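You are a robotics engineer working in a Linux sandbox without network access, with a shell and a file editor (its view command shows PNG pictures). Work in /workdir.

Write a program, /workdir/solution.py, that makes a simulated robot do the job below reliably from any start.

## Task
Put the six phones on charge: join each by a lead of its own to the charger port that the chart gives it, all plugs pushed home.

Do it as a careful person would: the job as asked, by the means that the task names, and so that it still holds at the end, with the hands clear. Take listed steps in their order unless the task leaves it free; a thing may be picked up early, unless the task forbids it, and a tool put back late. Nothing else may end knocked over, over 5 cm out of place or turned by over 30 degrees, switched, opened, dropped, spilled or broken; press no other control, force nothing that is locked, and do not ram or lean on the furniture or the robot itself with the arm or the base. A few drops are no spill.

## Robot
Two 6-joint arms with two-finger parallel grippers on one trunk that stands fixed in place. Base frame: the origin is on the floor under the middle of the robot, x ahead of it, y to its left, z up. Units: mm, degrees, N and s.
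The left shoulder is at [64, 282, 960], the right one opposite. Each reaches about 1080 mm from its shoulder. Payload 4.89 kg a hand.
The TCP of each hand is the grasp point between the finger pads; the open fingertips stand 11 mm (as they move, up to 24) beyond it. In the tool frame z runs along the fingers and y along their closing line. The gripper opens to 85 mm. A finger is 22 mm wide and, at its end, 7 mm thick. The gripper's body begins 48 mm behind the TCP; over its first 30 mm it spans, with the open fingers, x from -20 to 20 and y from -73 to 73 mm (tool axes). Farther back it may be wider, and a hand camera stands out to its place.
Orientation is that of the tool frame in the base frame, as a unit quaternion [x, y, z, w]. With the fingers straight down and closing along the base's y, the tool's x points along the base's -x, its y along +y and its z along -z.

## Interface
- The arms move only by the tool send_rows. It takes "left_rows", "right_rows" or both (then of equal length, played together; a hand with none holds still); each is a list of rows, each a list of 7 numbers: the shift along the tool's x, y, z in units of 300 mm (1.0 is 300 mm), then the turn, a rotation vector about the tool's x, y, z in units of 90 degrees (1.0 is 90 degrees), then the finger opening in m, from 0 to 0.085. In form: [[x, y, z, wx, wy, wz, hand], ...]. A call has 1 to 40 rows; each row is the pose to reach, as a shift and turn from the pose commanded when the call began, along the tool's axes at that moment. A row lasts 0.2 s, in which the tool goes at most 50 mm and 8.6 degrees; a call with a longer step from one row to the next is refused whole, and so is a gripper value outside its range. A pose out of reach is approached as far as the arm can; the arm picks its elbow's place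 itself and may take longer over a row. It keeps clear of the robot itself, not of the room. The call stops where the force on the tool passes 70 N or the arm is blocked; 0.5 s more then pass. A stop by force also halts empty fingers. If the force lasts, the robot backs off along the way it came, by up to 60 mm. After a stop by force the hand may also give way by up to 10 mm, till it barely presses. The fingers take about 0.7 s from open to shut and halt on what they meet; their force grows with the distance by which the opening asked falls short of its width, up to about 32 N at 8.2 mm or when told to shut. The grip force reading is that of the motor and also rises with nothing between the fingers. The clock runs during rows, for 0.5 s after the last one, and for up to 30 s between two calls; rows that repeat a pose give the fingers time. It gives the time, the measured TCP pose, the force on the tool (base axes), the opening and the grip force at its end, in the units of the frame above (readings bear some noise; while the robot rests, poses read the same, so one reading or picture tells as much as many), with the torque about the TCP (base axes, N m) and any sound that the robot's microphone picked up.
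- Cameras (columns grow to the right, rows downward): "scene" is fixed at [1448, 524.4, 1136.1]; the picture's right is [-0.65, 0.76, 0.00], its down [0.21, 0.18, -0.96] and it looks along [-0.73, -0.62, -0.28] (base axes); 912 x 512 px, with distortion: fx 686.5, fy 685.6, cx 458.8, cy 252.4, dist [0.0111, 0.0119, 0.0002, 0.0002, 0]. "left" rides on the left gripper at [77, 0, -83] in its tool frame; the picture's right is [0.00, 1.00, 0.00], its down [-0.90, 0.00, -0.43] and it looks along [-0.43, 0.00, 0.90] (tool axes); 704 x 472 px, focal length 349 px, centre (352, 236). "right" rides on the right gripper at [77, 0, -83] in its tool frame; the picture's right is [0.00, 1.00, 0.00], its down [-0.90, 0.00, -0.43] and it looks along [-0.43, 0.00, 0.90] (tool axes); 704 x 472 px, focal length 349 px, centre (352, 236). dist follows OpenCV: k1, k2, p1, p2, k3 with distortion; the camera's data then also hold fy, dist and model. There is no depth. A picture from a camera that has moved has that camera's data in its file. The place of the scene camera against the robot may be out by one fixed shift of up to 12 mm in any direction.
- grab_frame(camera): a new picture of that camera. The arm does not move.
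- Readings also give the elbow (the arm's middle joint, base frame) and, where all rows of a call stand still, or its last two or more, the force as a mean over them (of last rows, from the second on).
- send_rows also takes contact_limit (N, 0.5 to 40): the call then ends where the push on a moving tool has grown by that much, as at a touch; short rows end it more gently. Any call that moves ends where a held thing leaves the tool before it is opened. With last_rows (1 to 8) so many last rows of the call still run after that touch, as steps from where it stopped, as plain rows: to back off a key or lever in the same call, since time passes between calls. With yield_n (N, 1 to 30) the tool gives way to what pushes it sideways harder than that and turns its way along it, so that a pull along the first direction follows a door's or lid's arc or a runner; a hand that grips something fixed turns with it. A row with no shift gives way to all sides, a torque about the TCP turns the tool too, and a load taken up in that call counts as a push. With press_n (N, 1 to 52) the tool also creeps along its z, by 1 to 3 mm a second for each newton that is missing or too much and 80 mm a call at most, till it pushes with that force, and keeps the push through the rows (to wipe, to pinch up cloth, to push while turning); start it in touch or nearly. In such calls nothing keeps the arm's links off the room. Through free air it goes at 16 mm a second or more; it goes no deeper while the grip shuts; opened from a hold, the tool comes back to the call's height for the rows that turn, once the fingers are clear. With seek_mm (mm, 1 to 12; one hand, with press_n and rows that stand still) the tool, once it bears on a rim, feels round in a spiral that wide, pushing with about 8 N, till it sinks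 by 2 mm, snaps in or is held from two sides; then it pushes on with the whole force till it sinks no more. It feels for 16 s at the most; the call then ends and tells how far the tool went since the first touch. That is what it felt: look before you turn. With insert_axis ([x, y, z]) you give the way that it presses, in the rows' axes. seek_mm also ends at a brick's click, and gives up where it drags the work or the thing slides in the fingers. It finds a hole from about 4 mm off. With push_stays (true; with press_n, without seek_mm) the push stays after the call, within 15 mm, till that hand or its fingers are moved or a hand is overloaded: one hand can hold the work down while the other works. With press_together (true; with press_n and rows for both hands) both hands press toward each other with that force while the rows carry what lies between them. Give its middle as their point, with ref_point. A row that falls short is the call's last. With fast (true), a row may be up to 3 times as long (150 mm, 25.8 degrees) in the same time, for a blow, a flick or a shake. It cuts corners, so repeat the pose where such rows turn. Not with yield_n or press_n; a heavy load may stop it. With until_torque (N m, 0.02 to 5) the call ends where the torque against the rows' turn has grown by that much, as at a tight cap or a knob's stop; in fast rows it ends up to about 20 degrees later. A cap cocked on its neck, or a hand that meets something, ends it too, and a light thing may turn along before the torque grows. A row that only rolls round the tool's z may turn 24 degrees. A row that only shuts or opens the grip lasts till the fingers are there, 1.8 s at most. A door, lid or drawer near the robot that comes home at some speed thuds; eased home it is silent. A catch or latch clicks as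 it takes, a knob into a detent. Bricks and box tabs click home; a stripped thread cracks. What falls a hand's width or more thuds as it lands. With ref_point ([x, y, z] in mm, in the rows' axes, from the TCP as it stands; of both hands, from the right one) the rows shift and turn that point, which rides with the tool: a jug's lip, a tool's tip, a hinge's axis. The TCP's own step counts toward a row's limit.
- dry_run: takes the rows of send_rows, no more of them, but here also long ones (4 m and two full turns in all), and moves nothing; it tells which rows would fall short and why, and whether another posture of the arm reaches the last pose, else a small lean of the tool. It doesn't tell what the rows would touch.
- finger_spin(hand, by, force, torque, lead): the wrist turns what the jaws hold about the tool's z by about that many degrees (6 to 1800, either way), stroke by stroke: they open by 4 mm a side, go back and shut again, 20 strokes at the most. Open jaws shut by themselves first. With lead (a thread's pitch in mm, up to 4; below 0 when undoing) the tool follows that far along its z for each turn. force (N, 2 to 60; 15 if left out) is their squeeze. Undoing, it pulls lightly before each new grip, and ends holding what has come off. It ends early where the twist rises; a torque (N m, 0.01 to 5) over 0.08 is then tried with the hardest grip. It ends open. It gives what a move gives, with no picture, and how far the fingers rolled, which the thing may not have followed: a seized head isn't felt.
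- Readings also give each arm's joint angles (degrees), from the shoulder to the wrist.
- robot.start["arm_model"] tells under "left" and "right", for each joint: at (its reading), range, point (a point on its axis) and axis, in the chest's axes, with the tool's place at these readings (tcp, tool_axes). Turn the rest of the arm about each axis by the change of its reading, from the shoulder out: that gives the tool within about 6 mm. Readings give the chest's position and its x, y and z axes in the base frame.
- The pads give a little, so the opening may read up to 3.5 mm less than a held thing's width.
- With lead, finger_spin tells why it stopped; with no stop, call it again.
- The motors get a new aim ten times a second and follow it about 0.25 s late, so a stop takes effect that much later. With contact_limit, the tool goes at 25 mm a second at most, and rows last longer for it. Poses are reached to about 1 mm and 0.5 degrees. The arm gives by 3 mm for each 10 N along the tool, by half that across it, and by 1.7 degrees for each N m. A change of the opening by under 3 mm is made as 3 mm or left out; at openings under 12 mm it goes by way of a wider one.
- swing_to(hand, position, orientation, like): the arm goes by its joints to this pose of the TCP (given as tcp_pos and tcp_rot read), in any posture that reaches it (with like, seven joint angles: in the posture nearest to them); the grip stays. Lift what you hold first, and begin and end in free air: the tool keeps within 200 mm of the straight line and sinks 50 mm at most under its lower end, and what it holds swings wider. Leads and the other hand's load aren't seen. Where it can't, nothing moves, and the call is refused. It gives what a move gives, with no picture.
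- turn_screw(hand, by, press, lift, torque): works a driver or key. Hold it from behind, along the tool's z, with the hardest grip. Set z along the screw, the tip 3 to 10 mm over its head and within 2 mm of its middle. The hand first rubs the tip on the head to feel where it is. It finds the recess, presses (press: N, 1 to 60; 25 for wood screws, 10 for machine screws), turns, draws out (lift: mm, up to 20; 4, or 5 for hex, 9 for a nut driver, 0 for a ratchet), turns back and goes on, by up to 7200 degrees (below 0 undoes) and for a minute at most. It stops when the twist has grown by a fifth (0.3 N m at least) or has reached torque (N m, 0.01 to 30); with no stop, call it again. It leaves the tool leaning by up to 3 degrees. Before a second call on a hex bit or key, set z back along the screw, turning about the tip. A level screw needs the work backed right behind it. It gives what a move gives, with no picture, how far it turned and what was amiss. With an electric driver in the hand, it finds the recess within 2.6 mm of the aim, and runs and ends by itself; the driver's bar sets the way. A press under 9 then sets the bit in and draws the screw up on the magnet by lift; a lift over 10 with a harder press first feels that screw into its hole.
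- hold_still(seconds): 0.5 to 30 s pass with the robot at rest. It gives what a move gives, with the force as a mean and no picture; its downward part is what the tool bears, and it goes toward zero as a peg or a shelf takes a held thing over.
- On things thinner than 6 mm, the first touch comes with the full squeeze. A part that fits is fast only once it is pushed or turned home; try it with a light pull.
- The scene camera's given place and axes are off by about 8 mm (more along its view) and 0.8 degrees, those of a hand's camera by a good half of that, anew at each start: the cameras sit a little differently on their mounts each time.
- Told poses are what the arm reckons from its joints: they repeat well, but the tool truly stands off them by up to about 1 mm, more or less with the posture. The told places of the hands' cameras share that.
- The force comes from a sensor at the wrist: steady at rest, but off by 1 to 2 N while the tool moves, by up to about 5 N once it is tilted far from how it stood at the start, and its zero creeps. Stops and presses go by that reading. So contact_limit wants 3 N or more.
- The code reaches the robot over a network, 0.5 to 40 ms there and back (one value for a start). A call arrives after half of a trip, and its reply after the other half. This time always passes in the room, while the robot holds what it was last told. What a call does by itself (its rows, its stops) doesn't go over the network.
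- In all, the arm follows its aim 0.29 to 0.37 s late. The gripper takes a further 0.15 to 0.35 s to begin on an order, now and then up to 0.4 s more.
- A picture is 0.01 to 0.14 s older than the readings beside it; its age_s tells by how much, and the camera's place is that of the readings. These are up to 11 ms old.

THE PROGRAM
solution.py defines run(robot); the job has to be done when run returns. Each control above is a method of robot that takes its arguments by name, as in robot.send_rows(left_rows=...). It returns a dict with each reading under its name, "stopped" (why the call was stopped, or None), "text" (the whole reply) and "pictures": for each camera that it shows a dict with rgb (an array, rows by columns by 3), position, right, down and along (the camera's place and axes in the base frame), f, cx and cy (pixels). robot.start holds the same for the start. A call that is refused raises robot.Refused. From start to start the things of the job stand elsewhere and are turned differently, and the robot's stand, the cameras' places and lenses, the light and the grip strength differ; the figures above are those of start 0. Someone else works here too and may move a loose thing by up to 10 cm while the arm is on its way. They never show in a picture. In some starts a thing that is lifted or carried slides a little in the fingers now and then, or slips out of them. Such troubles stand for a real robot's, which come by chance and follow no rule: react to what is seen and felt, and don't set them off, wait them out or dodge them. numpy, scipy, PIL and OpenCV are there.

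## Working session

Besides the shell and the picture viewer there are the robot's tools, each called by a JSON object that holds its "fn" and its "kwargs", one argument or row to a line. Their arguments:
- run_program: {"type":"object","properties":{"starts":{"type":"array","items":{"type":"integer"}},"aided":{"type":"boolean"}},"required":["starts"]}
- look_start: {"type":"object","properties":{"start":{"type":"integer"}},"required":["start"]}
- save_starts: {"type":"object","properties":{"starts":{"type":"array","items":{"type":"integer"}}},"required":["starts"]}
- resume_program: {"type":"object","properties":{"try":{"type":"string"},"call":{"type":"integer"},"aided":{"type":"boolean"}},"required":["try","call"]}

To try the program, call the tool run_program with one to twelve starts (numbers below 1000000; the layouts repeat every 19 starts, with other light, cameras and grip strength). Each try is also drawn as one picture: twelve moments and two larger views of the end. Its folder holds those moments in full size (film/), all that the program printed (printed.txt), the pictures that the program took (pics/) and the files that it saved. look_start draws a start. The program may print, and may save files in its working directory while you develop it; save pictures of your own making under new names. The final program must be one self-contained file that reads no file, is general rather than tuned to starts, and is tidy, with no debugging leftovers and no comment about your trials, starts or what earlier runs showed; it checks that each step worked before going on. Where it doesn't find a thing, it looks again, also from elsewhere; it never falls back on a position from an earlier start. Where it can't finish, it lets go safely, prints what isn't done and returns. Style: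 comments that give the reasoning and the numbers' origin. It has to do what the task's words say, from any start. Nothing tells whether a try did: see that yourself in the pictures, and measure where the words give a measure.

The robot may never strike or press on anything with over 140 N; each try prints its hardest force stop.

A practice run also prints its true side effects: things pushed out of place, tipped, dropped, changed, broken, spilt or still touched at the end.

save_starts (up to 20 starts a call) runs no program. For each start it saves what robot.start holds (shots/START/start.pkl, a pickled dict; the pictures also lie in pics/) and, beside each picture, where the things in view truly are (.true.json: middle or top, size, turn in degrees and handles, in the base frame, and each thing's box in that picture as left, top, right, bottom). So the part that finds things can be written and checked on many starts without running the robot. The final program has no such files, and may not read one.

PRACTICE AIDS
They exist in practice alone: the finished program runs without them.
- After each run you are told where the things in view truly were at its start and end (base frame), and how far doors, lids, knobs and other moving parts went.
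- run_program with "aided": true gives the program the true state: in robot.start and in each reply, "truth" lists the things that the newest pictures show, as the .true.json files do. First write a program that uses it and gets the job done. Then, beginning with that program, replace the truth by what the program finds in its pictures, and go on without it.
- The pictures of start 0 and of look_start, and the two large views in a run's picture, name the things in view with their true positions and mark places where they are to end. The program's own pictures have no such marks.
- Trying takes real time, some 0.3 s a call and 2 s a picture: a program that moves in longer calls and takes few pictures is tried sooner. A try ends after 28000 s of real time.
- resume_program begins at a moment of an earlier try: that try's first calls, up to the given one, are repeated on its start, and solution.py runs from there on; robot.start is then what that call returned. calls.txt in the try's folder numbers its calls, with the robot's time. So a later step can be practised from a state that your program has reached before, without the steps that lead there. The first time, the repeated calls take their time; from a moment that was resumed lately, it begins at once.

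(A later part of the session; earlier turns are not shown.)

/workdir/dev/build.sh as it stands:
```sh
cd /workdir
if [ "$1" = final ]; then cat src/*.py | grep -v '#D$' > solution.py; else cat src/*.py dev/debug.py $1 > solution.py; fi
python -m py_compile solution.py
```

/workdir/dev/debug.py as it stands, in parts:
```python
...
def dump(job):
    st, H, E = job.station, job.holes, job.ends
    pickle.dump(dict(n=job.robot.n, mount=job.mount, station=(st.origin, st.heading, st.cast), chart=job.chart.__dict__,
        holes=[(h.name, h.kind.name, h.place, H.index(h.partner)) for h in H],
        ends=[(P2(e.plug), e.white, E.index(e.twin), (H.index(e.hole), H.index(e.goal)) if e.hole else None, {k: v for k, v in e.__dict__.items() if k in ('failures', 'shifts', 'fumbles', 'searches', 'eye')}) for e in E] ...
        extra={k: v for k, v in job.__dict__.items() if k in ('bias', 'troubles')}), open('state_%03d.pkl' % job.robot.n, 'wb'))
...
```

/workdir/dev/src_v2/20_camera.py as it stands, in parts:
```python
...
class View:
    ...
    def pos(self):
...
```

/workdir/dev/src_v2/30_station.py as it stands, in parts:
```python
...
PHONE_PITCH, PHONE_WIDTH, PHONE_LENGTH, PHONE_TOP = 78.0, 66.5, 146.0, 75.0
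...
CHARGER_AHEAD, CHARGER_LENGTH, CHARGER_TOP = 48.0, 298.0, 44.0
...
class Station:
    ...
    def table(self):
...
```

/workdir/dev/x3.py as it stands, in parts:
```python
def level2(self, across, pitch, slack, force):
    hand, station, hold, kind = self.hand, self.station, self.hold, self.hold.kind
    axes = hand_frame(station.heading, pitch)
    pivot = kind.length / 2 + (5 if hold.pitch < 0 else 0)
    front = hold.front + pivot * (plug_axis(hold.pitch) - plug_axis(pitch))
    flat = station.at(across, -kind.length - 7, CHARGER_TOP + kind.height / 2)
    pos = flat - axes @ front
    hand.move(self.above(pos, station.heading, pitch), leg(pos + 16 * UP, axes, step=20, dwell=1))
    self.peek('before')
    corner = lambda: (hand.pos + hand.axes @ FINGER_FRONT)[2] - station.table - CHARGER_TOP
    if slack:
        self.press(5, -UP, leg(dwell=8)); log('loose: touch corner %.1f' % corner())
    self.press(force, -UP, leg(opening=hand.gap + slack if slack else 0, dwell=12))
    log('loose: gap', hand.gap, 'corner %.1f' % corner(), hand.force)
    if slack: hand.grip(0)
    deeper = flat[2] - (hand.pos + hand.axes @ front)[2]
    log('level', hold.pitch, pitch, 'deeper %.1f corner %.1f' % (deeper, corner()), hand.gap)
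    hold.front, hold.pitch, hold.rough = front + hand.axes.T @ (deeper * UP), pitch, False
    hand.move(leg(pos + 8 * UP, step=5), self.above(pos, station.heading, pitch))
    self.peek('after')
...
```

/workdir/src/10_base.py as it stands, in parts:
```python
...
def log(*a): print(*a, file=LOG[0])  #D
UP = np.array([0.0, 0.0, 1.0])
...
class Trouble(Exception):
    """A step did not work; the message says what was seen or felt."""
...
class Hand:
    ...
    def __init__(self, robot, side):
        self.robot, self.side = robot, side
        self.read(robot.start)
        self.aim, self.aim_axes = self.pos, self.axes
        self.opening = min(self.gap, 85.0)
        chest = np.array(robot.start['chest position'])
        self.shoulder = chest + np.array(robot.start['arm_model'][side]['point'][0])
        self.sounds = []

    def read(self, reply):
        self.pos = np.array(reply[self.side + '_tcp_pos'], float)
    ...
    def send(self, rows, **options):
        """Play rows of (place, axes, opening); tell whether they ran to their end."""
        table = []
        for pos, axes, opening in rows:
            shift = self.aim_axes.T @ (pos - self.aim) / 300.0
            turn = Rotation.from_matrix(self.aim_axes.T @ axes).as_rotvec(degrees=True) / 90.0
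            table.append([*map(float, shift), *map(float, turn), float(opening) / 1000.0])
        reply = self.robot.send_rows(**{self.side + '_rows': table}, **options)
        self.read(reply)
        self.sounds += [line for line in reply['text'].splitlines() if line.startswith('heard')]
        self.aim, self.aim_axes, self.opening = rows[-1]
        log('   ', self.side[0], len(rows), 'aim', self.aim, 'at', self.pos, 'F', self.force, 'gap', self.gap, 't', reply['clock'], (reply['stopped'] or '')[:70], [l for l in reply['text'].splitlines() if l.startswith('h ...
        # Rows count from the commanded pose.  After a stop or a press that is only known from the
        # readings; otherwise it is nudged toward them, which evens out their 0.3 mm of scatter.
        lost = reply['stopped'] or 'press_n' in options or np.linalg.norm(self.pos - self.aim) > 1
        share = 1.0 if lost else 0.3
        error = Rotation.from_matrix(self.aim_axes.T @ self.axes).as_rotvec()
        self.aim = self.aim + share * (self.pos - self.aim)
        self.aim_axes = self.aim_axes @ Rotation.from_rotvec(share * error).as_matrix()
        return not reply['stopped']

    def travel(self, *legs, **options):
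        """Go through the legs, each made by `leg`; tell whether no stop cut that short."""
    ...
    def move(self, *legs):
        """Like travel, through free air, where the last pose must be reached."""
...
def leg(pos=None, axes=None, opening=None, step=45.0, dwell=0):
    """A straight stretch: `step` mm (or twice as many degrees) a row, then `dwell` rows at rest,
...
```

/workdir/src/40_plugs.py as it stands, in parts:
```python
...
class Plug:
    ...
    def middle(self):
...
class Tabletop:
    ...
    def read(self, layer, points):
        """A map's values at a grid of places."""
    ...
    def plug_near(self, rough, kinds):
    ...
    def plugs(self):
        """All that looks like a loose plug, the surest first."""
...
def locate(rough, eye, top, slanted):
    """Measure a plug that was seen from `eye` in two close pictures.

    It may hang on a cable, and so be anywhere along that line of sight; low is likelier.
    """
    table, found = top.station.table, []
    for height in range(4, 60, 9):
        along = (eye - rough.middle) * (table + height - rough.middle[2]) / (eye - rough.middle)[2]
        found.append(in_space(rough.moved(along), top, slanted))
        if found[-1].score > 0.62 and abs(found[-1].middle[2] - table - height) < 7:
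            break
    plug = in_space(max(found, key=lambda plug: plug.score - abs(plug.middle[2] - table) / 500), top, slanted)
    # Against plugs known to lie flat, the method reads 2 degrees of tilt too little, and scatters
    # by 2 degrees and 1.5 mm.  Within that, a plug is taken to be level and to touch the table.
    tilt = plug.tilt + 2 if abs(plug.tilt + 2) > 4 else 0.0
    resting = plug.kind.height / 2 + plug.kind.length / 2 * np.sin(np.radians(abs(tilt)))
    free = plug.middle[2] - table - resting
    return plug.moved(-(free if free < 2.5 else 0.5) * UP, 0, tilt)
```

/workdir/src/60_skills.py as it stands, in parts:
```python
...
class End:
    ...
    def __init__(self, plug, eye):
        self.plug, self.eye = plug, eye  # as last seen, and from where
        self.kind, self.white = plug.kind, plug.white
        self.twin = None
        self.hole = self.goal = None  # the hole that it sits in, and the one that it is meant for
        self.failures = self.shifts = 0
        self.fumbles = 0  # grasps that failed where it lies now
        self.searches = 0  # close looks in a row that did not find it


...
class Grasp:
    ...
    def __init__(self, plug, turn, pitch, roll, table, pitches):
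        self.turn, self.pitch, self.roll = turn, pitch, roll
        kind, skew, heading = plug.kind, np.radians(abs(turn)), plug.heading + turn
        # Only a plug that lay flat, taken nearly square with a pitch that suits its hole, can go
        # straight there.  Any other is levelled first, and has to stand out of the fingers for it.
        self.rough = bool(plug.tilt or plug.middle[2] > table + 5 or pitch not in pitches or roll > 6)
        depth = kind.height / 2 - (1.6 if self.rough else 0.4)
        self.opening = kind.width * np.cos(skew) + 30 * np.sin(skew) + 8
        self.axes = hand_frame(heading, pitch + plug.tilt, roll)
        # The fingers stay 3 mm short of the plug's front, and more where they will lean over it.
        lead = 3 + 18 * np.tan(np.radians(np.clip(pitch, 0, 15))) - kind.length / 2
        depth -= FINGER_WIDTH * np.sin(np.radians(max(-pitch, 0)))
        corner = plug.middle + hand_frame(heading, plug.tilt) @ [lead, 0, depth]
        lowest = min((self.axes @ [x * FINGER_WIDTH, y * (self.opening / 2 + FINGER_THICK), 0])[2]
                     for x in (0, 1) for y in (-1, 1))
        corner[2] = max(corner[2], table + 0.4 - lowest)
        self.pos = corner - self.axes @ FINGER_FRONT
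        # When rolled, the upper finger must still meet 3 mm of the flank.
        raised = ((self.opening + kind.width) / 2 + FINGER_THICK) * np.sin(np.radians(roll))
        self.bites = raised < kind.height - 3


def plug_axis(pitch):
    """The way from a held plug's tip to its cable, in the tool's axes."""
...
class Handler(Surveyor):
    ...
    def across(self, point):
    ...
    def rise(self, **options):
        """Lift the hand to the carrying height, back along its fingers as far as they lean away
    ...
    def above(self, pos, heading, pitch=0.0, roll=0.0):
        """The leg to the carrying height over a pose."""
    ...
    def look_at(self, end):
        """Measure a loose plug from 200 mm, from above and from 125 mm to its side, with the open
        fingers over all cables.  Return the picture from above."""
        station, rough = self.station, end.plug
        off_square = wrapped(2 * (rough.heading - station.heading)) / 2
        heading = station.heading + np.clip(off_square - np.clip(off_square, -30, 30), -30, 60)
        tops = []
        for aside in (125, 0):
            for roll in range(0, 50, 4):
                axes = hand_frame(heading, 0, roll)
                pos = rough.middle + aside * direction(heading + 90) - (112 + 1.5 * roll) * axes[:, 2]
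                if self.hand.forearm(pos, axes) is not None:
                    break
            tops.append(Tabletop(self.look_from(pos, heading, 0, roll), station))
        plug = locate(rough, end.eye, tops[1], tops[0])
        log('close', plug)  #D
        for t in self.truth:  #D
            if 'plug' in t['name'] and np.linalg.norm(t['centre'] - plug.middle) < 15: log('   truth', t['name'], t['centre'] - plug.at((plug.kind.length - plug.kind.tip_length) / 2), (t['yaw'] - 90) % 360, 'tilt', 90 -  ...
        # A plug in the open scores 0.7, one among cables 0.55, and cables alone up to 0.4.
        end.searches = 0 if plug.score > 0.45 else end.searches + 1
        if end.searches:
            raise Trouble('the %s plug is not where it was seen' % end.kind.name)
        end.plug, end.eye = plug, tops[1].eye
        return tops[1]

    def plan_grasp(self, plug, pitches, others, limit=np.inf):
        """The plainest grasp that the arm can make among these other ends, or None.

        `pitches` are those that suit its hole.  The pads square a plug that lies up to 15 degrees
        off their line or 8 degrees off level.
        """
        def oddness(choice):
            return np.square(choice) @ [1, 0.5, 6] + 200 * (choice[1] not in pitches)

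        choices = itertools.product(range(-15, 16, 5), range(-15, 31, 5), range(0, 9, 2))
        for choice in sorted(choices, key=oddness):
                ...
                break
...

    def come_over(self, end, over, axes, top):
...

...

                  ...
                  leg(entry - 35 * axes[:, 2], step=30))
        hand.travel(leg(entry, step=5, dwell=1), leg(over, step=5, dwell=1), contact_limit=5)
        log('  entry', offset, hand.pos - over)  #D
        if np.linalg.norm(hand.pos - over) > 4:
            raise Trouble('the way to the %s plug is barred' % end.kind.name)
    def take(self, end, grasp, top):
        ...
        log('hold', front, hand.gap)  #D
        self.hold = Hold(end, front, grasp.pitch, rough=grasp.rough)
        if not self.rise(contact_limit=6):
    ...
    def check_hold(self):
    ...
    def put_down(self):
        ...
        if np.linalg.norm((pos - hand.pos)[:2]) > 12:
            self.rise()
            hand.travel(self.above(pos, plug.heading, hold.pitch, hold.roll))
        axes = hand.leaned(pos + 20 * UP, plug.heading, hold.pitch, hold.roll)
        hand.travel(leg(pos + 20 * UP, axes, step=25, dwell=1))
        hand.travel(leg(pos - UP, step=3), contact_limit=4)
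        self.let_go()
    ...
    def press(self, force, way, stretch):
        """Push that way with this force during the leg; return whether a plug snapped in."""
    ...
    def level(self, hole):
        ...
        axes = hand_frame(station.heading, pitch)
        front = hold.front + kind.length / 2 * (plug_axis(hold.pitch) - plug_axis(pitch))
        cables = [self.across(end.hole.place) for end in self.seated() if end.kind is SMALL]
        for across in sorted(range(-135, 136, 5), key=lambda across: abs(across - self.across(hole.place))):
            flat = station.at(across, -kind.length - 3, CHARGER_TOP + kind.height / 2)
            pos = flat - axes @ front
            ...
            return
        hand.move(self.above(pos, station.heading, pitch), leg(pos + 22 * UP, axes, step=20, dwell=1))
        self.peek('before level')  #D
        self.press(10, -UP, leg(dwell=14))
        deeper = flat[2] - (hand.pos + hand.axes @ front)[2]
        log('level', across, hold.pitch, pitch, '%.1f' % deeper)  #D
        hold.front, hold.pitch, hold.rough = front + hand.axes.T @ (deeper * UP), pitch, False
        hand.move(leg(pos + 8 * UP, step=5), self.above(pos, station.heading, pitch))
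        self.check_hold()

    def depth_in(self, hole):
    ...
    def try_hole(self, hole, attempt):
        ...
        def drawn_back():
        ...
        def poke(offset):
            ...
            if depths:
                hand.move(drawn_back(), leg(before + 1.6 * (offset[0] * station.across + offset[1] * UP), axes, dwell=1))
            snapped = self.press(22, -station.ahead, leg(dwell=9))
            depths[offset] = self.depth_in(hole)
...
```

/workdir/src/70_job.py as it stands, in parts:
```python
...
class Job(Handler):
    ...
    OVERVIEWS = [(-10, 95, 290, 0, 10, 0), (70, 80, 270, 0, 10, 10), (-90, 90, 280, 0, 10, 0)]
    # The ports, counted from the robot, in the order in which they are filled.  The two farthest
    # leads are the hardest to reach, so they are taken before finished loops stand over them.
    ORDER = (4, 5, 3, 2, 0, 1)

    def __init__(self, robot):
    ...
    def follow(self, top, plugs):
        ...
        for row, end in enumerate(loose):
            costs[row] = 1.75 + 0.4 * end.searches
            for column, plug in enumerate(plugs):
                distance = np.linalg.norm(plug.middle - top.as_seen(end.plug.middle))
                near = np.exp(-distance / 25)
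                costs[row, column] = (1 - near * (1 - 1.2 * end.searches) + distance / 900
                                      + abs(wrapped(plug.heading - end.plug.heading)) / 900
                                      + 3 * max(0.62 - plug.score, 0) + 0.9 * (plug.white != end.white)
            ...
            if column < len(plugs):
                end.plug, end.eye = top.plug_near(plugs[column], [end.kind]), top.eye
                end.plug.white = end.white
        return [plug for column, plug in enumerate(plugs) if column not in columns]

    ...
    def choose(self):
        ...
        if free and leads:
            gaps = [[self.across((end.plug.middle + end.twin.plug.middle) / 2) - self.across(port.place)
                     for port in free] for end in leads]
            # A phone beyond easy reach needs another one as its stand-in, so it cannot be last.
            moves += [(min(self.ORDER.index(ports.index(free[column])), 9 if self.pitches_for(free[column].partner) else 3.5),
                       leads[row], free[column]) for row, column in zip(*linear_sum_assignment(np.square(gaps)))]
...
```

```bash
cd /workdir && cp -r src dev/src_v3 && python - <<'E'
import re
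def sub(f,a,b):
    s=open(f).read(); assert s.count(a)==1,(f,a,s.count(a)); open(f,'w').write(s.replace(a,b))
B,P,K,J='src/10_base.py','src/40_plugs.py','src/60_skills.py','src/70_job.py'
sub(B,"""        self.sounds = []
""","""        self.sounds = []
        self.pressed = False  # whether the last call ended under load
""")
sub(B,"""        lost = reply['stopped'] or 'press_n' in options or np.linalg.norm(self.pos - self.aim) > 1
        share = 1.0 if lost else 0.3
""","""        lost, self.pressed = self.pressed, bool(reply['stopped']) or 'press_n' in options
        share = 1.0 if lost or self.pressed or np.linalg.norm(self.pos - self.aim) > 1 else 0.3
""")
sub(P,"""    # Against plugs known to lie flat, the method reads 2 degrees of tilt too little, and scatters
    # by 2 degrees and 1.5 mm.  Within that, a plug is taken to be level and to touch the table.
""","""    # Against plugs known to lie flat, the method reads 2 degrees of tilt too little and 1.5 mm of
    # height too much, and scatters by as much again.  Within that, a plug lies flat on the table.
""")
sub(P,"-(free if free < 2.5 else 0.5) * UP","-(free if free < 3.5 else 1.5) * UP")
sub(K,"""        self.searches = 0  # close looks in a row that did not find it
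""","""        self.lead = None  # a doubtful sighting, with its eye, that the next close look is to try
        self.searched = []  # where close looks did not find it since it was last seen
""")
sub(K,"""        self.rough = bool(plug.tilt or plug.middle[2] > table + 5 or pitch not in pitches or roll > 6)
        depth = kind.height / 2 - (1.6 if self.rough else 0.4)
""","""        self.rough = bool(plug.tilt or plug.middle[2] > table + 5 or pitch not in pitches or roll > 6)
        depth = kind.height / 2 - (1.2 if self.rough else 0.4)
""")
sub(K,"""        station, rough = self.station, end.plug
""","""        station, (rough, eye) = self.station, end.lead or (end.plug, end.eye)
""")
sub(K,"plug = locate(rough, end.eye, tops[1], tops[0])","plug = locate(rough, eye, tops[1], tops[0])")
sub(K,"""        end.searches = 0 if plug.score > 0.45 else end.searches + 1
        if end.searches:
            raise Trouble('the %s plug is not where it was seen' % end.kind.name)
        end.plug, end.eye = plug, tops[1].eye
""","""        end.lead = None
        if plug.score < 0.45:
            end.searched.append(rough.middle)
            raise Trouble('the %s plug is not where it was seen' % end.kind.name)
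        end.plug, end.eye, end.searched = plug, tops[1].eye, []
""")
sub(K,"up to 15 degrees\n        off their line or 8 degrees","up to 20 degrees\n        off their line or 10 degrees")
sub(K,"range(-15, 16, 5), range(-15, 31, 5), range(0, 9, 2)","range(-20, 21, 5), range(-25, 31, 5), range(0, 11, 2)")
sub(K,"""        hand.travel(leg(entry, step=5, dwell=1), leg(over, step=5, dwell=1), contact_limit=5)
        log('  entry', offset, hand.pos - over)  #D
""","""        # The force reading wanders while the hand moves, so one stop may be a false one.
        if not hand.travel(leg(entry, step=5, dwell=1), leg(over, step=5, dwell=1), contact_limit=5):
            hand.travel(leg(np.append(hand.pos[:2], over[2]), step=3), leg(over, step=3, dwell=1), contact_limit=5)
        log('  entry', offset, hand.pos - over)  #D
""")
sub(K,"rough=grasp.rough)","rough=grasp.rough or plug.score < 0.6)")
sub(K,"""        front = hold.front + kind.length / 2 * (plug_axis(hold.pitch) - plug_axis(pitch))
""","""        # It turns about the middle of what the pads cover of it.
        pivot = kind.length / 2 + 5 * (hold.pitch < 0)
        front = hold.front + pivot * (plug_axis(hold.pitch) - plug_axis(pitch))
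""")
sub(K,"-kind.length - 3, CHARGER_TOP","-kind.length - 7, CHARGER_TOP")
sub(K,"leg(pos + 22 * UP, axes, step=20, dwell=1))","leg(pos + 16 * UP, axes, step=20, dwell=1))")
sub(K,"""        self.press(10, -UP, leg(dwell=14))
""","""        # Against the full grip, 10 N turn it only half way; 30 N leave it within a degree.
        self.press(30, -UP, leg(dwell=12))
""")
sub(K,"""        hand.move(leg(pos + 8 * UP, step=5), self.above(pos, station.heading, pitch))
        self.check_hold()
""","""        hand.travel(leg(pos + 8 * UP, step=5), self.above(pos, station.heading, pitch))
        self.check_hold()
""")
sub(K,"""                hand.move(drawn_back(), leg(before + 1.6 * (offset[0] * station.across + offset[1] * UP), axes, dwell=1))
""","""                hand.travel(drawn_back())
                hand.move(leg(before + 1.6 * (offset[0] * station.across + offset[1] * UP), axes, dwell=1))
""")
sub(K,"""            self.rise()
        return snapped
""","""            self.rise()
            if max(depths.values(), default=0) > hold.kind.tip_length + 1:
                raise Trouble('the %s plug has slid back between the fingers' % hold.kind.name)
        return snapped
""")
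sub(J,"""    # The ports, counted from the robot, in the order in which they are filled.  The two farthest
    # leads are the hardest to reach, so they are taken before finished loops stand over them.
    ORDER = (4, 5, 3, 2, 0, 1)
""","""    # The ports in the order in which they are filled, each with its lead; both are counted from
    # the robot.  The two farthest leads are the hardest to reach, so they are taken before
    # finished loops stand over them.
    ORDER = {5: 4, 3: 5, 2: 2, 4: 3, 0: 0, 1: 1}
""")
sub(J,"""            costs[row] = 1.75 + 0.4 * end.searches
""","""            costs[row] = 1.35 + 0.4 * len(end.searched)
""")
sub(J,"""                near = np.exp(-distance / 25)
                costs[row, column] = (1 - near * (1 - 1.2 * end.searches) + distance / 900
""","""                tried = sum(np.linalg.norm(plug.middle - place) < 15 for place in end.searched)
                costs[row, column] = (1 - np.exp(-distance / 25) + distance / 900 + 1.2 * tried
""")
sub(J,"""                end.plug, end.eye = top.plug_near(plugs[column], [end.kind]), top.eye
                end.plug.white = end.white
""","""                plug = top.plug_near(plugs[column], [end.kind])
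                plug.white, end.lead = end.white, (plug, top.eye)
                if plug.score > 0.58:
                    (end.plug, end.eye), end.lead = end.lead, None
            else:
                end.lead = None
""")
sub(J,"""            gaps = [[self.across((end.plug.middle + end.twin.plug.middle) / 2) - self.across(port.place)
                     for port in free] for end in leads]
""","""            gaps = [[self.across((end.plug.middle + end.twin.plug.middle) / 2)
                     - (self.ORDER[ports.index(port)] - 2.5) * PHONE_PITCH for port in free] for end in leads]
""")
sub(J,"self.ORDER.index(ports.index(free[column]))","list(self.ORDER).index(ports.index(free[column]))")
sub('dev/debug.py',"'searches', 'eye'","'searched', 'lead_', 'eye'")
E
sed -i 's/end\.lead\b/end.hint/g; s/self\.lead = None/self.hint = None/' src/60_skills.py src/70_job.py; grep -n "hint" src/*.py | head; sed -i "s/'lead_', //" dev/debug.py
sh dev/build.sh && echo ok
```

```text
src/60_skills.py:25:        self.hint = None  # a doubtful sighting, with its eye, that the next close look is to try
src/60_skills.py:126:        station, (rough, eye) = self.station, end.hint or (end.plug, end.eye)
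src/60_skills.py:142:        end.hint = None
src/70_job.py:54:                plug.white, end.hint = end.white, (plug, top.eye)
src/70_job.py:56:                    (end.plug, end.eye), end.hint = end.hint, None
src/70_job.py:58:                end.hint = None
ok
```

{"fn": "run_program", "kwargs": {
  "starts": [0,2,5,10],
  "aided": true
}}

```text
start 0: the program ran to its end; ended at 411 s after 234 calls; force stops 0; side effects: none; picture: runs/027_start0/film.png
truly, at the start (base frame, mm): white charging lead middle [959.0, 71.0, 743.0]; wide white plug middle [1016.0, -26.0, 744.0], turned -160.0 degrees; small white plug middle [985.0, -38.0, 743.0], turned -156.0 degrees; black charging lead middle [918.0, 75.0, 743.0]; wide black plug middle [933.0, -40.0, 744.0], turned -174.0 degrees; small black plug middle [888.0, -30.0, 743.0], turned 176.0 degrees; white charging lead middle [819.0, 74.0, 743.0]; wide white plug middle [851.0, -33.0, 744.0], turned -174.0 degrees; small white plug middle [817.0, -38.0, 743.0], turned -178.0 degrees; black charging lead middle [786.0, 133.0, 743.0]; wide black plug middle [790.0, 19.0, 745.0], turned 170.0 degrees; small black plug middle [754.0, 27.0, 743.0], turned 171.0 degrees; white charging lead middle [724.0, 67.0, 742.0]; wide white plug middle [737.0, -45.0, 744.0], turned 177.0 degrees; small white plug middle [699.0, -43.0, 743.0], turned 177.0 degrees; black charging lead middle [669.0, 177.0, 741.0]
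truly, at the end (base frame, mm): white charging lead middle [854.0, 18.0, 765.0]; wide white plug middle [819.0, -70.0, 765.0], turned 180.0 degrees; small white plug middle [832.0, -28.0, 752.0], turned -137.0 degrees; black charging lead middle [860.0, -7.0, 761.0]; wide black plug middle [915.0, -70.0, 765.0], turned 179.0 degrees; small black plug middle [909.0, -117.0, 808.0], turned -165.0 degrees; white charging lead middle [818.0, 84.0, 743.0]; wide white plug middle [851.0, -29.0, 744.0], turned -167.0 degrees; small white plug middle [811.0, -23.0, 743.0], turned -174.0 degrees; black charging lead middle [785.0, 134.0, 743.0]; wide black plug middle [790.0, 20.0, 744.0], turned 177.0 degrees; small black plug middle [754.0, 27.0, 743.0], turned 172.0 degrees; white charging lead middle [724.0, 67.0, 742.0]; wide white plug middle [737.0, -45.0, 744.0], turned 177.0 degrees; small white plug middle [699.0, -43.0, 743.0], turned 177.0 degrees; black charging lead middle [669.0, 177.0, 741.0]
ABORT
Not done: ['port 2', 'port 4', 'port 5', 'port 6', 'phone 1 in the rack', 'phone 2 in the rack', 'phone 3 in the rack', 'phone 4 in the rack', 'phone 6 in the rack'] troubles 6 []

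start 2: the program ran to its end; ended at 708 s after 398 calls; force stops 0; side effects: none; picture: runs/027_start2/film.png
truly, at the start (base frame, mm): white charging lead middle [1011.0, 48.0, 742.0]; wide white plug middle [1017.0, -64.0, 744.0], turned 173.0 degrees; small white plug middle [980.0, -60.0, 743.0], turned 173.0 degrees; black charging lead middle [830.0, 67.0, 742.0]; wide black plug middle [912.0, -10.0, 744.0], turned -143.0 degrees; small black plug middle [882.0, -33.0, 743.0], turned -143.0 degrees; white charging lead middle [857.0, 26.0, 745.0]; wide white plug middle [862.0, -85.0, 744.0], turned 173.0 degrees; small white plug middle [824.0, -80.0, 743.0], turned 173.0 degrees; black charging lead middle [778.0, 78.0, 743.0]; wide black plug middle [772.0, -35.0, 744.0], turned 168.0 degrees; small black plug middle [735.0, -27.0, 743.0], turned 168.0 degrees; white charging lead middle [681.0, 23.0, 742.0]; wide white plug middle [706.0, -87.0, 744.0], turned -177.0 degrees; small white plug middle [668.0, -89.0, 743.0], turned -177.0 degrees; black charging lead middle [592.0, 49.0, 742.0]
truly, at the end (base frame, mm): white charging lead middle [926.0, -62.0, 775.0]; wide white plug middle [820.0, -119.0, 767.0], turned 173.0 degrees; small white plug middle [990.0, -168.0, 809.0], turned -180.0 degrees; black charging lead middle [885.0, -50.0, 767.0]; wide black plug middle [915.0, -121.0, 766.0], turned 180.0 degrees; small black plug middle [911.0, -168.0, 809.0], turned -180.0 degrees; white charging lead middle [816.0, -45.0, 764.0]; wide white plug middle [867.0, -121.0, 766.0], turned -180.0 degrees; small white plug middle [756.0, -168.0, 809.0], turned 180.0 degrees; black charging lead middle [836.0,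 -54.0, 772.0]; wide black plug middle [771.0, -121.0, 766.0], turned -180.0 degrees; small black plug middle [834.0, -167.0, 808.0], turned 178.0 degrees; white charging lead middle [640.0, -45.0, 767.0]; wide white plug middle [723.0, -121.0, 766.0], turned -180.0 degrees; small white plug middle [600.0, -168.0, 809.0], turned 180.0 degrees; black charging lead middle [621.0, -136.0, 804.0]
Not done: [] troubles 3 []

start 5: the program ran to its end; ended at 759 s after 431 calls; force stops 0; side effects: none; picture: runs/027_start5/film.png
truly, at the start (base frame, mm): white charging lead middle [947.0, 153.0, 742.0]; wide white plug middle [958.0, 41.0, 744.0], turned 176.0 degrees; small white plug middle [920.0, 44.0, 743.0], turned 176.0 degrees; black charging lead middle [876.0, 76.0, 746.0]; wide black plug middle [937.0, -16.0, 744.0], turned -156.0 degrees; small black plug middle [903.0, -31.0, 743.0], turned -156.0 degrees; white charging lead middle [869.0, 92.0, 742.0]; wide white plug middle [863.0, -20.0, 744.0], turned 167.0 degrees; small white plug middle [826.0, -12.0, 743.0], turned 167.0 degrees; black charging lead middle [742.0, 102.0, 743.0]; wide black plug middle [777.0, -10.0, 744.0], turned -167.0 degrees; small black plug middle [739.0, -4.0, 743.0], turned -168.0 degrees; white charging lead middle [690.0, 122.0, 742.0]; wide white plug middle [691.0, 19.0, 744.0], turned 164.0 degrees; small white plug middle [657.0, 6.0, 743.0], turned 172.0 degrees; black charging lead middle [607.0, 77.0, 742.0]
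truly, at the end (base frame, mm): white charging lead middle [874.0, -20.0, 788.0]; wide white plug middle [819.0, -70.0, 767.0], turned -178.0 degrees; small white plug middle [989.0, -118.0, 809.0], turned -179.0 degrees; black charging lead middle [891.0, 6.0, 781.0]; wide black plug middle [915.0, -70.0, 766.0], turned 180.0 degrees; small black plug middle [912.0, -118.0, 809.0], turned 180.0 degrees; white charging lead middle [809.0, 7.0, 773.0]; wide white plug middle [867.0, -71.0, 766.0], turned 180.0 degrees; small white plug middle [755.0, -118.0, 809.0], turned 180.0 degrees; black charging lead middle [771.0, -6.0, 772.0]; wide black plug middle [771.0, -71.0, 766.0], turned 180.0 degrees; small black plug middle [833.0, -118.0, 809.0], turned -180.0 degrees; white charging lead middle [656.0, 7.0, 768.0]; wide white plug middle [723.0, -70.0, 766.0], turned 180.0 degrees; small white plug middle [599.0, -118.0, 809.0], turned -180.0 degrees; black charging lead middle [652.0, 1.0, 780.0]
Not done: [] troubles 4 []

start 10: the program ran to its end; ended at 447 s after 257 calls; force stops 0; side effects: none; picture: runs/027_start10/film.png
truly, at the start (base frame, mm): white charging lead middle [993.0, 88.0, 742.0]; wide white plug middle [1015.0, -23.0, 744.0], turned -178.0 degrees; small white plug middle [977.0, -24.0, 743.0], turned -178.0 degrees; black charging lead middle [880.0, 69.0, 742.0]; wide black plug middle [927.0, -34.0, 744.0], turned -165.0 degrees; small black plug middle [890.0, -43.0, 743.0], turned -165.0 degrees; white charging lead middle [818.0, 110.0, 742.0]; wide white plug middle [845.0, 0.0, 744.0], turned -176.0 degrees; small white plug middle [807.0, -2.0, 743.0], turned -176.0 degrees; black charging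 lead middle [741.0, 76.0, 743.0]; wide black plug middle [775.0, -32.0, 744.0], turned -172.0 degrees; small black plug middle [737.0, -36.0, 743.0], turned -174.0 degrees; white charging lead middle [701.0, 139.0, 742.0]; wide white plug middle [706.0, 30.0, 744.0], turned 170.0 degrees; small white plug middle [673.0, 27.0, 743.0], turned 172.0 degrees; black charging lead middle [596.0, 26.0, 742.0]
truly, at the end (base frame, mm): white charging lead middle [803.0, 27.0, 753.0]; wide white plug middle [817.0, -69.0, 766.0], turned -171.0 degrees; small white plug middle [857.0, -67.0, 747.0], turned -99.0 degrees; black charging lead middle [803.0, 28.0, 750.0]; wide black plug middle [914.0, -69.0, 766.0], turned -176.0 degrees; small black plug middle [663.0, -42.0, 743.0], turned 107.0 degrees; white charging lead middle [818.0, 110.0, 742.0]; wide white plug middle [845.0, 0.0, 744.0], turned -177.0 degrees; small white plug middle [807.0, -2.0, 743.0], turned -175.0 degrees; black charging lead middle [741.0, 76.0, 743.0]; wide black plug middle [775.0, -32.0, 744.0], turned -172.0 degrees; small black plug middle [737.0, -36.0, 743.0], turned -173.0 degrees; white charging lead middle [701.0, 139.0, 742.0]; wide white plug middle [706.0, 30.0, 744.0], turned 170.0 degrees; small white plug middle [673.0, 27.0, 743.0], turned 172.0 degrees; black charging lead middle [596.0, 26.0, 742.0]
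ABORT
Not done: ['port 2', 'port 4', 'port 5', 'port 6', 'phone 1 in the rack', 'phone 2 in the rack', 'phone 3 in the rack', 'phone 4 in the rack', 'phone 6 in the rack'] troubles 6 ['heard: pop']
```

```bash
cd /workdir; for s in 0 10; do python dev/s.py 027_start$s; done
```

```text
S21[23] wb(933,-37,96 q0.68)>port1[25][27] q0.71 take0,15,4 e-22 ins[36] [-0.3 -0. -0.3] 91.0 90 t3.3 t3.3 t0.8 t5.3 r6.3 r10.7 OK(0, 1) [ 0.1 -0. 0.6]
S51[53] sb(885,-38,108 q0.68)>phone5[55][57] q0.74 take0,0,0 e-16 ins[66] [ 0.6 0.8 -0.2] 90.0 90 t7.1 OK [-0.2 -0.6 -0.1]
S70[72] ww(1015,-23,118 q0.70)>port3 shift sw(817,-36,91>(815,-17,91[74][76] q0.73 sl0,0,0 e-16
S81[83] ww(1015,-22,118 q0.70)>port3[85][87] q0.73 shift ww(1015,-23,118>(925,-12,105 shift sw(984,-40,122>(905,-17,105[89][91] q0.76 sl0,0,24 e0
S97[99] ww(999,-11,142 q0.73)>port3[101][103] q0.75 shift ww(999,-10,142>(910,23,105 sl0,-15,30 e-22
S109[111] ww(951,-11,98 q0.66)>port3[113][115] q0.67 take-15,15,8 e-22[123] before level [ 0. -0. -1.5] 90.0 100 level 25 15 5 3.8 ins[128] [-0.3 -0.5 -0.1] 90.0 90 t9.4 OK [ 0.1 -0.4 0.1]
S132[134] HIDDEN sw(816,-20,96 q0.69) sw(938,-36,142 q0.71)>phone6[136][138] q0.72 take0,-20,0 e0[146] before level [-0.1 0.6 2.6] 90.0 70 level 40 -20 0 4.4 ins[151] [ 0. 0.6 -0.5] 90.0 90 t7.2 OK [-0.3 -0.1 -0. ]
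S155 HEARD: pop'] ins[162] [-0.8 0.1 -0.6] 87.0 94 t0.3 t2.5 t0.5 t0.7 t2.6 t5.8 r5.9 r5.7 r5.9 r5.8 r5.7 r5.6[185] failed [-0.5 5.5 -0.6] 82.0 94 ins side20 TROUBLE the fingers are 6.5 mm apart with the small plug put down sw(833,-17,90 q1.00)
S195[197] HIDDEN ww(849,-26,103 q0.66) sw(816,-20,96 q0.69) sw(833,-17,90 q1.00) sw(833,-17,90 q1.00)>phone6[199][201] q0.45 z744.7 t6.3 TROUBLE the small plug is not where it was seen
S203[205] HIDDEN ww(849,-26,103 q0.66) sw(833,-17,90 q1.00) wb(789,24,87 q0.61) sw(833,-17,90 q1.00)>phone6[207][209] q0.45 z744.7 t6.3 TROUBLE the small plug is not where it was seen
S211[213] HIDDEN ww(849,-26,103 q0.66) sw(811,-21,96 q0.70) sw(833,-17,90 q1.00) sw(833,-17,90 q1.00)>phone6[215][217] q0.37 TROUBLE the small plug is not where it was seen
S219[221] HIDDEN sw(811,-21,96 q0.70) sw(833,-17,90 q1.00) sw(833,-17,90 q1.00)>phone6[223][225] q0.33 z761.4 t7.9 TROUBLE the small plug is not where it was seen
S227[229] HIDDEN ww(850,-25,103 q0.58) sw(833,-17,90 q1.00) wb(789,24,86 q0.61) sw(833,-17,90 q1.00)>phone6[231][233] q0.37 TROUBLE the small plug is not where it was seen[234]

S21[23] wb(925,-30,105 q0.69)>port1[25][27] q0.72 take-5,15,4 e-16 ins[36] [-0.1 -0.5 1.2] 90.0 90 t3.2 t3.5 t0.6 t3.3 t0.8 t5.3 r9.8 OK(1, 1) [-0.5 -1. 1.2]
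S56[58] sb(888,-40,104 q0.68)>phone5[60][62] q0.75 take0,0,0 e-16 ins[71] [-0.4 -0.4 0.9] 90.0 90 t0.7 t7.3 OK(1, 0) [ 1. -0.8 -0. ]
S78[80] ww(1015,-20,93 q0.71)>port3[82][84] q0.73 shift ww(1014,-18,92>(944,-41,92 shift sw(976,-21,93>(929,-6,93[86][88] q0.75 sl0,0,24 e-22
S93[95] ww(1015,-20,93 q0.71)>port3[97][99] q0.72 shift ww(1013,-17,92>(944,-41,92 sl8,0,42 e-22
S105 HEARD: pop'][107] ww(943,-41,77 q0.72)>port3[109][111] q0.73 shift ww(943,-40,76>(899,-16,76 shift sw(927,-10,89>(899,29,89[113][115] q0.75 sl0,0,12 e-22
S120[122] ww(943,-41,76 q0.72)>port3[124][126] q0.73 take0,15,2 e-22 ins[135] [ 0. -0.6 1.5] 90.0 90 t5.4 r9.5 OK [ 2.7 -0.6 0.1]
S140[142] HIDDEN ww(844,5,94 q0.71) sw(806,1,95 q0.73) sw(887,-4,144 q0.75)>phone6[144][146] q0.70 z744.2 t9.0 take-5,0,6 e-28 TROUBLE the fingers closed to 0.0 mm on the small plug
S153[155] HIDDEN sw(806,1,95 q0.73) sw(917,4,144 q0.74)>phone6[157][159] q0.72 take0,-15,2 e-16[167] before level [ 1. -2.6 0.1] 97.0 71 level 40 -15 0 -2.9 STOP:and): the held thing left the tool; the comma TROUBLE the fingers are 0.0 mm apart with the small plug
S171[173] HIDDEN sw(825,-99,144 q0.72) ww(844,5,94 q0.73) sw(825,-99,144 q0.72)>phone6[175][177] q0.47 z775.4 t-5.8 take0,5,0 e16[185] before level [ -1.4 -12.9 4.1] 83.0 117 level 40 5 0 -0.8 ins[190] t6.2 r8.3 r9.6 r10.3 r10.9 r10.7 r11.0[198][202] level 40 0 0 2.1 ins side20[207] [-0.4 -6. 12.3] 90.0 155 t10.3 r10.6 r11.1 r11.3 r11.5 r10.7 r11.0[215] failed [-0.6 -5.2 12.3] 90.0 155 TROUBLE the small plug has slid back between the fingers put down sw(836,-53,114 q0.47 z775.4 t-5.8)
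S222[224] HIDDEN sw(806,1,95 q0.76) wb(614,-82,89 q0.72) sw(852,-65,166 q0.59)>phone6[226][228] q0.51 shift sw(854,-65,166>(854,-41,105 sl0,15,0 e22
S234[236] HIDDEN sw(806,1,95 q0.76) wb(614,-82,89 q0.72) sw(852,-67,170 q0.58)>phone6[238][240] q0.44 TROUBLE the small plug is not where it was seen
S242[244] HIDDEN sw(806,1,95 q0.76) sw(852,-67,170 q0.60)>phone6[246][248] q0.43 TROUBLE the small plug is not where it was seen
S250[252] HIDDEN sw(852,-67,170 q0.60) sw(806,1,95 q0.76) sw(852,-67,170 q0.60)>phone6[254][256] q0.36 z747.5 t27.3 TROUBLE the small plug is not where it was seen[257]
```

```bash
cd /workdir && for s in 2 5; do python dev/s.py 027_start$s; done
```

```text
S21[23] wb(910,-6,128 q0.75)>port1[25][27] q0.73 take0,0,6 e-16 ins[36] [-0.5 -0.2 1.4] 90.0 90 t2.6 t2.8 t0.4 t3.0 t3.5 t0.7 t0.5 t0.5 t9.6 OK(-1, -1) [-0.1 -0.6 -0.1]
S64[66] sb(879,-52,115 q0.62)>phone5[68][70] q0.62 take-20,10,0 e22 ins[79] [-0. -2.9 0.9] 90.0 90 t4.7 OK [-0.3 1.7 -0.1]
S83[85] ww(1020,-60,85 q0.68)>port3[87][89] q0.73 z746.3 t0.0 take-20,30,8 e-22 STOP:and): the held thing left the tool; the comma TROUBLE the fingers closed to 0.0 mm on the wide plug
S96[98] HIDDEN sb(588,-60,98 q0.73) ww(1035,-62,91 q0.69)>port3[100][102] q0.72 shift ww(1033,-61,90>(965,-91,90 shift sw(980,-56,84>(950,-56,84[104][106] q0.74 sl0,0,24 e-22
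S111[113] HIDDEN sb(588,-60,98 q0.73) ww(1035,-63,91 q0.70)>port3[115][117] q0.71 shift ww(1034,-62,91>(965,-91,91 sl0,-15,48 e-22 TROUBLE the way to the wide plug is barred
S121[123] ww(1036,-63,92 q0.65)>port3[125][127] q0.70 z747.0 t0.0 shift ww(1032,-61,90>.0) sl0,0,36 e-22
S133[135] ww(975,-25,84 q0.64)>port3[137][139] q0.71 shift ww(974,-25,83>(930,-16,83 shift sw(953,-42,88>(950,-71,88[141][143] q0.71 sl0,0,18 e-22
S148[150] ww(978,-35,76 q0.68)>port3[152][154] q0.72 take-5,25,4 e-22[162] before level [ 0.3 -0.7 -1.2] 91.0 105 level 25 25 10 2.1 ins[167] [ 0.4 -0.2 0.9] 90.0 91 t9.3 OK [ 0.3 -0.4 -0. ]
S171[173] sw(945,-74,143 q0.66)>phone6[175][177] q0.71 take0,-10,2 e-16[185] before level [-0.3 -1.8 1.9] 91.0 80 level 40 -10 0 0.9 ins[190] [-0.5 -1.6 0.8] 90.0 90 t5.9 OK [-0.2 0.6 -0.1]
S194 HEARD: pop'] ins[201] [-0.2 -0.8 1. ] 90.0 90 t6.1 OK [-0.2 0.3 0. ]
S205[207] HIDDEN ww(865,-76,87 q0.65) sw(826,-77,71 q0.58) wb(773,-31,78 q0.76)>port4[209][211] q0.73 take0,0,0 e22 ins[220] [-0.6 -0. 0.7] 90.0 90 t9.8 OK [ 0.3 -0.7 0.2]
S224[226] HIDDEN ww(865,-76,87 q0.65) sw(826,-77,71 q0.58) sb(734,-24,75 q0.76)>phone4[228][230] q0.73 take0,0,0 e16 ins[239] [-0.5 -0.5 0.1] 90.0 90 t7.4 OK [-0.4 -0.4 0.1]
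S243[245] HIDDEN ww(865,-76,87 q0.65) sw(826,-77,71 q0.58) ww(865,-76,87 q0.65)>port2[247][249] q0.48 z745.0 t8.8 shift ww(863,-83,257>.8) sl0,-180,0 e16
S254[256] HIDDEN ww(858,-86,207 q0.48) sw(826,-77,71 q0.58) ww(858,-86,207 q0.48)>port2[258][260] q0.50 z745.0 t-8.7 take-20,5,0 e16 TROUBLE the fingers closed to 0.0 mm on the wide plug
S267[269] ww(866,-76,74 q0.63)>port2[271][273] q0.60 take0,0,0 e28[281] before level [0.1 0.1 0.9] 90.0 91 level 70 0 0 -0.2 ins[286] [0.1 0. 1. ] 90.0 91 t10.0 OK [ 0.2 -0.9 -0.1]
S290[292] sw(824,-77,77 q0.60)>phone3[294][296] q0.68 take0,0,0 e-16 ins[305] [ 0.2 -0.5 0.8] 90.0 91 t7.2 OK [ 0.4 0.1 -0.3]
S309[311] wb(625,-54,97 q0.74)>port6 shift sw(667,-85,93>(665,-66,93[313][315] q0.71 sl0,0,0 e16
S320[322] wb(625,-54,97 q0.74)>port6[324][326] q0.73 take0,0,0 e-16 ins[335] t10.0 OK [ 0.1 -0.9 -0.2]
S339[341] sb(590,-65,64 q0.73)>phone2[343][345] q0.74 take0,0,0 e16 ins[354] t7.5 OK [ 0.3 -1. -0.3]
S358[360] ww(705,-83,93 q0.70)>port5[362][364] q0.71 take0,0,0 e22 ins[373] [-0.2 -0.6 0.4] 90.0 90 t8.8 OK [ 0.1 0.2 -0.3]
S377[379] sw(664,-74,74 q0.63)>phone1[381][383] q0.63 take0,0,0 e28 ins[392] [ 0.1 -0.3 1. ] 90.0 90 t7.3 OK [-0.3 -0.1 0.1][398]

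S21[23] wb(936,-12,115 q0.71)>port1[25][27] q0.73 take-5,10,10 e-22[35] before level [ 0.2 -0.8 1.7] 90.0 90 level 75 10 10 3.3 ins[40] [ 0.2 -1.4 1. ] 90.0 90 t6.8 OK [-0.6 2.1 0.3]
S44[46] sb(902,-30,120 q0.74)>phone5[48][50] q0.75 take0,0,2 e-16 ins[59] [ 0.1 -0.1 1.4] 90.0 90 t5.9 OK [-0.7 0.6 -0.2]
S63[65] ww(959,45,87 q0.77)>port3[67][69] q0.72 take-10,30,6 e-22 ins[78] [-0.3 -1.2 1.7] 92.0 89 t2.7 t4.4[83] failed [-0.4 1.2 0.9] 89.0 85 ins side20[88] [0.3 1. 1.3] 89.0 87 t4.4[90] failed [0. 1.2 1.3] 89.0 87 ins side-20[95] [0.2 1.2 1. ] 89.0 88 t4.4[97] failed [0.2 1.2 1.6] 89.0 88 TROUBLE the plug does not go into port 3 put down ww(959,46,86 q0.72)
S105[107] HIDDEN sb(575,-28,83 q0.71) ww(966,46,84 q0.77)>port3[109][111] q0.73 take-15,30,6 e-22 ins[120] [-0.4 -0.3 0.9] 93.0 89 t3.2 t4.9[125] failed [-0.3 1.7 0.9] 90.0 85 ins side20[130] [0.3 1.7 0.8] 89.0 86 t4.6[132] failed [0.1 1.4 1.5] 89.0 87 ins side-20[137] [0.1 1.6 1.2] 89.0 88 t4.5[139] failed [0. 1.3 1.8] 90.0 88 TROUBLE the plug does not go into port 3 put down ww(966,45,84 q0.73)
S147[149] ww(975,45,80 q0.73)>port3[151][153] q0.72 take-15,30,8 e-28 ins[162] [ 0. -0.7 0.9] 94.0 90 t2.8 t4.8[167] failed [0.3 0.6 0.9] 88.0 87 ins side20[172] [0.1 1. 0.6] 87.0 89 t5.6[174] failed [-0. 1.4 0.6] 90.0 82 ins side-20[179] [0.6 1.4 0.1] 89.0 85 t5.7[181] failed [0.1 0.6 0.3] 90.0 89 TROUBLE the plug does not go into port 3 put down ww(975,44,80 q0.72)
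S189[191] ww(984,44,79 q0.75)>port3[193][195] q0.72 shift ww(984,44,78>(951,-33,78 sl0,15,36 e-28
S201[203] ww(956,-22,78 q0.73)>port3[205][207] q0.70 take-10,15,6 e-22 ins[216] [-0.2 -1.4 0.8] 91.0 90 t1.9 t4.3 r4.8 r9.2 OK(1, 0) [-2. -0.1 0.7]
S225[227] HIDDEN sw(827,-8,78 q0.79) sw(917,2,118 q0.72)>phone6[229][231] q0.69 take0,0,8 e-16 TROUBLE the fingers closed to 0.0 mm on the small plug
S238[240] HIDDEN sw(827,-8,78 q0.79) sb(575,-27,82 q0.70) sw(926,1,154 q0.74)>phone6[242][244] q0.73 take0,-15,2 e-16[252] before level [-0.5 -0.3 3.4] 90.0 73 level 40 -15 0 2.9 ins[257] [ 0.2 -0.1 0.3] 89.0 90 t6.1 OK [-1.2 0.5 0.1]
S261 HEARD: pop'] ins[268] [-0.4 0.4 0.3] 90.0 90 t6.4 OK [-1.2 0.1 0.2]
S272[274] HIDDEN sb(575,-27,82 q0.70) wb(776,-6,102 q0.76)>port4[276][278] q0.73 take0,0,0 e22 ins[287] [-0.1 0.6 1.2] 90.0 90 t9.4 OK [-0.9 -0.4 -0.1]
S291[293] HIDDEN sb(575,-27,82 q0.70) sb(738,-4,106 q0.75)>phone4[295][297] q0.74 take0,0,0 e22 ins[306] [ 0. -0.1 1.2] 89.0 89 t6.2 OK [-1.2 0.2 0.1]
S310[312] HIDDEN sw(827,-9,78 q0.66) sb(575,-27,82 q0.70) ww(865,-16,78 q0.60)>port2[314][316] q0.61 take0,0,0 e-22 ins[325] [ 0.6 -1.5 0.7] 90.0 90 t7.6 OK [-0.8 1.3 0.1]
S329[331] HIDDEN sw(827,-9,78 q0.66) sb(575,-27,82 q0.70) sw(827,-9,78 q0.66)>phone3[333][335] q0.58 take0,0,0 e28[343] before level [0.4 0.1 1.3] 90.0 91 level -40 0 0 0.1 ins[348] [0.4 0.3 1.2] 89.0 90 t6.8 OK [-1.3 -0.1 -0.1]
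S352[354] HIDDEN sb(575,-27,82 q0.70) wb(612,-32,81 q0.73)>port6[356][358] q0.73 take0,0,0 e22 ins[367] t9.3 OK [-0.7 -0.3 -0.1]
S371[373] HIDDEN sb(575,-27,82 q0.70) sb(575,-27,82 q0.70)>phone2[375][377] q0.71 take0,0,0 e16 ins[386] t6.4 OK [-1.1 0.6 0. ]
S390[392] ww(684,-11,22 q0.69)>port5[394][396] q0.69 take10,5,0 e16 ins[405] [ 0.7 -1.1 1.4] 90.0 88 t7.9 OK [-0.9 1.1 0.1]
S409[411] sw(659,8,39 q0.71)>phone1[413][415] q0.71 take0,0,0 e-22 ins[425] [-0.5 -0.3 1. ] 90.0 89 t5.8 OK [-0.8 0.8 0.1][431]
```

```bash
cd /workdir && python dev/p.py 027_start0 53 72 111 134 162 197 027_start10 80 95 107 142 155 173 -c 4 -s 0.55 --crop 60 0 704 400
```

```text
(no output)
```

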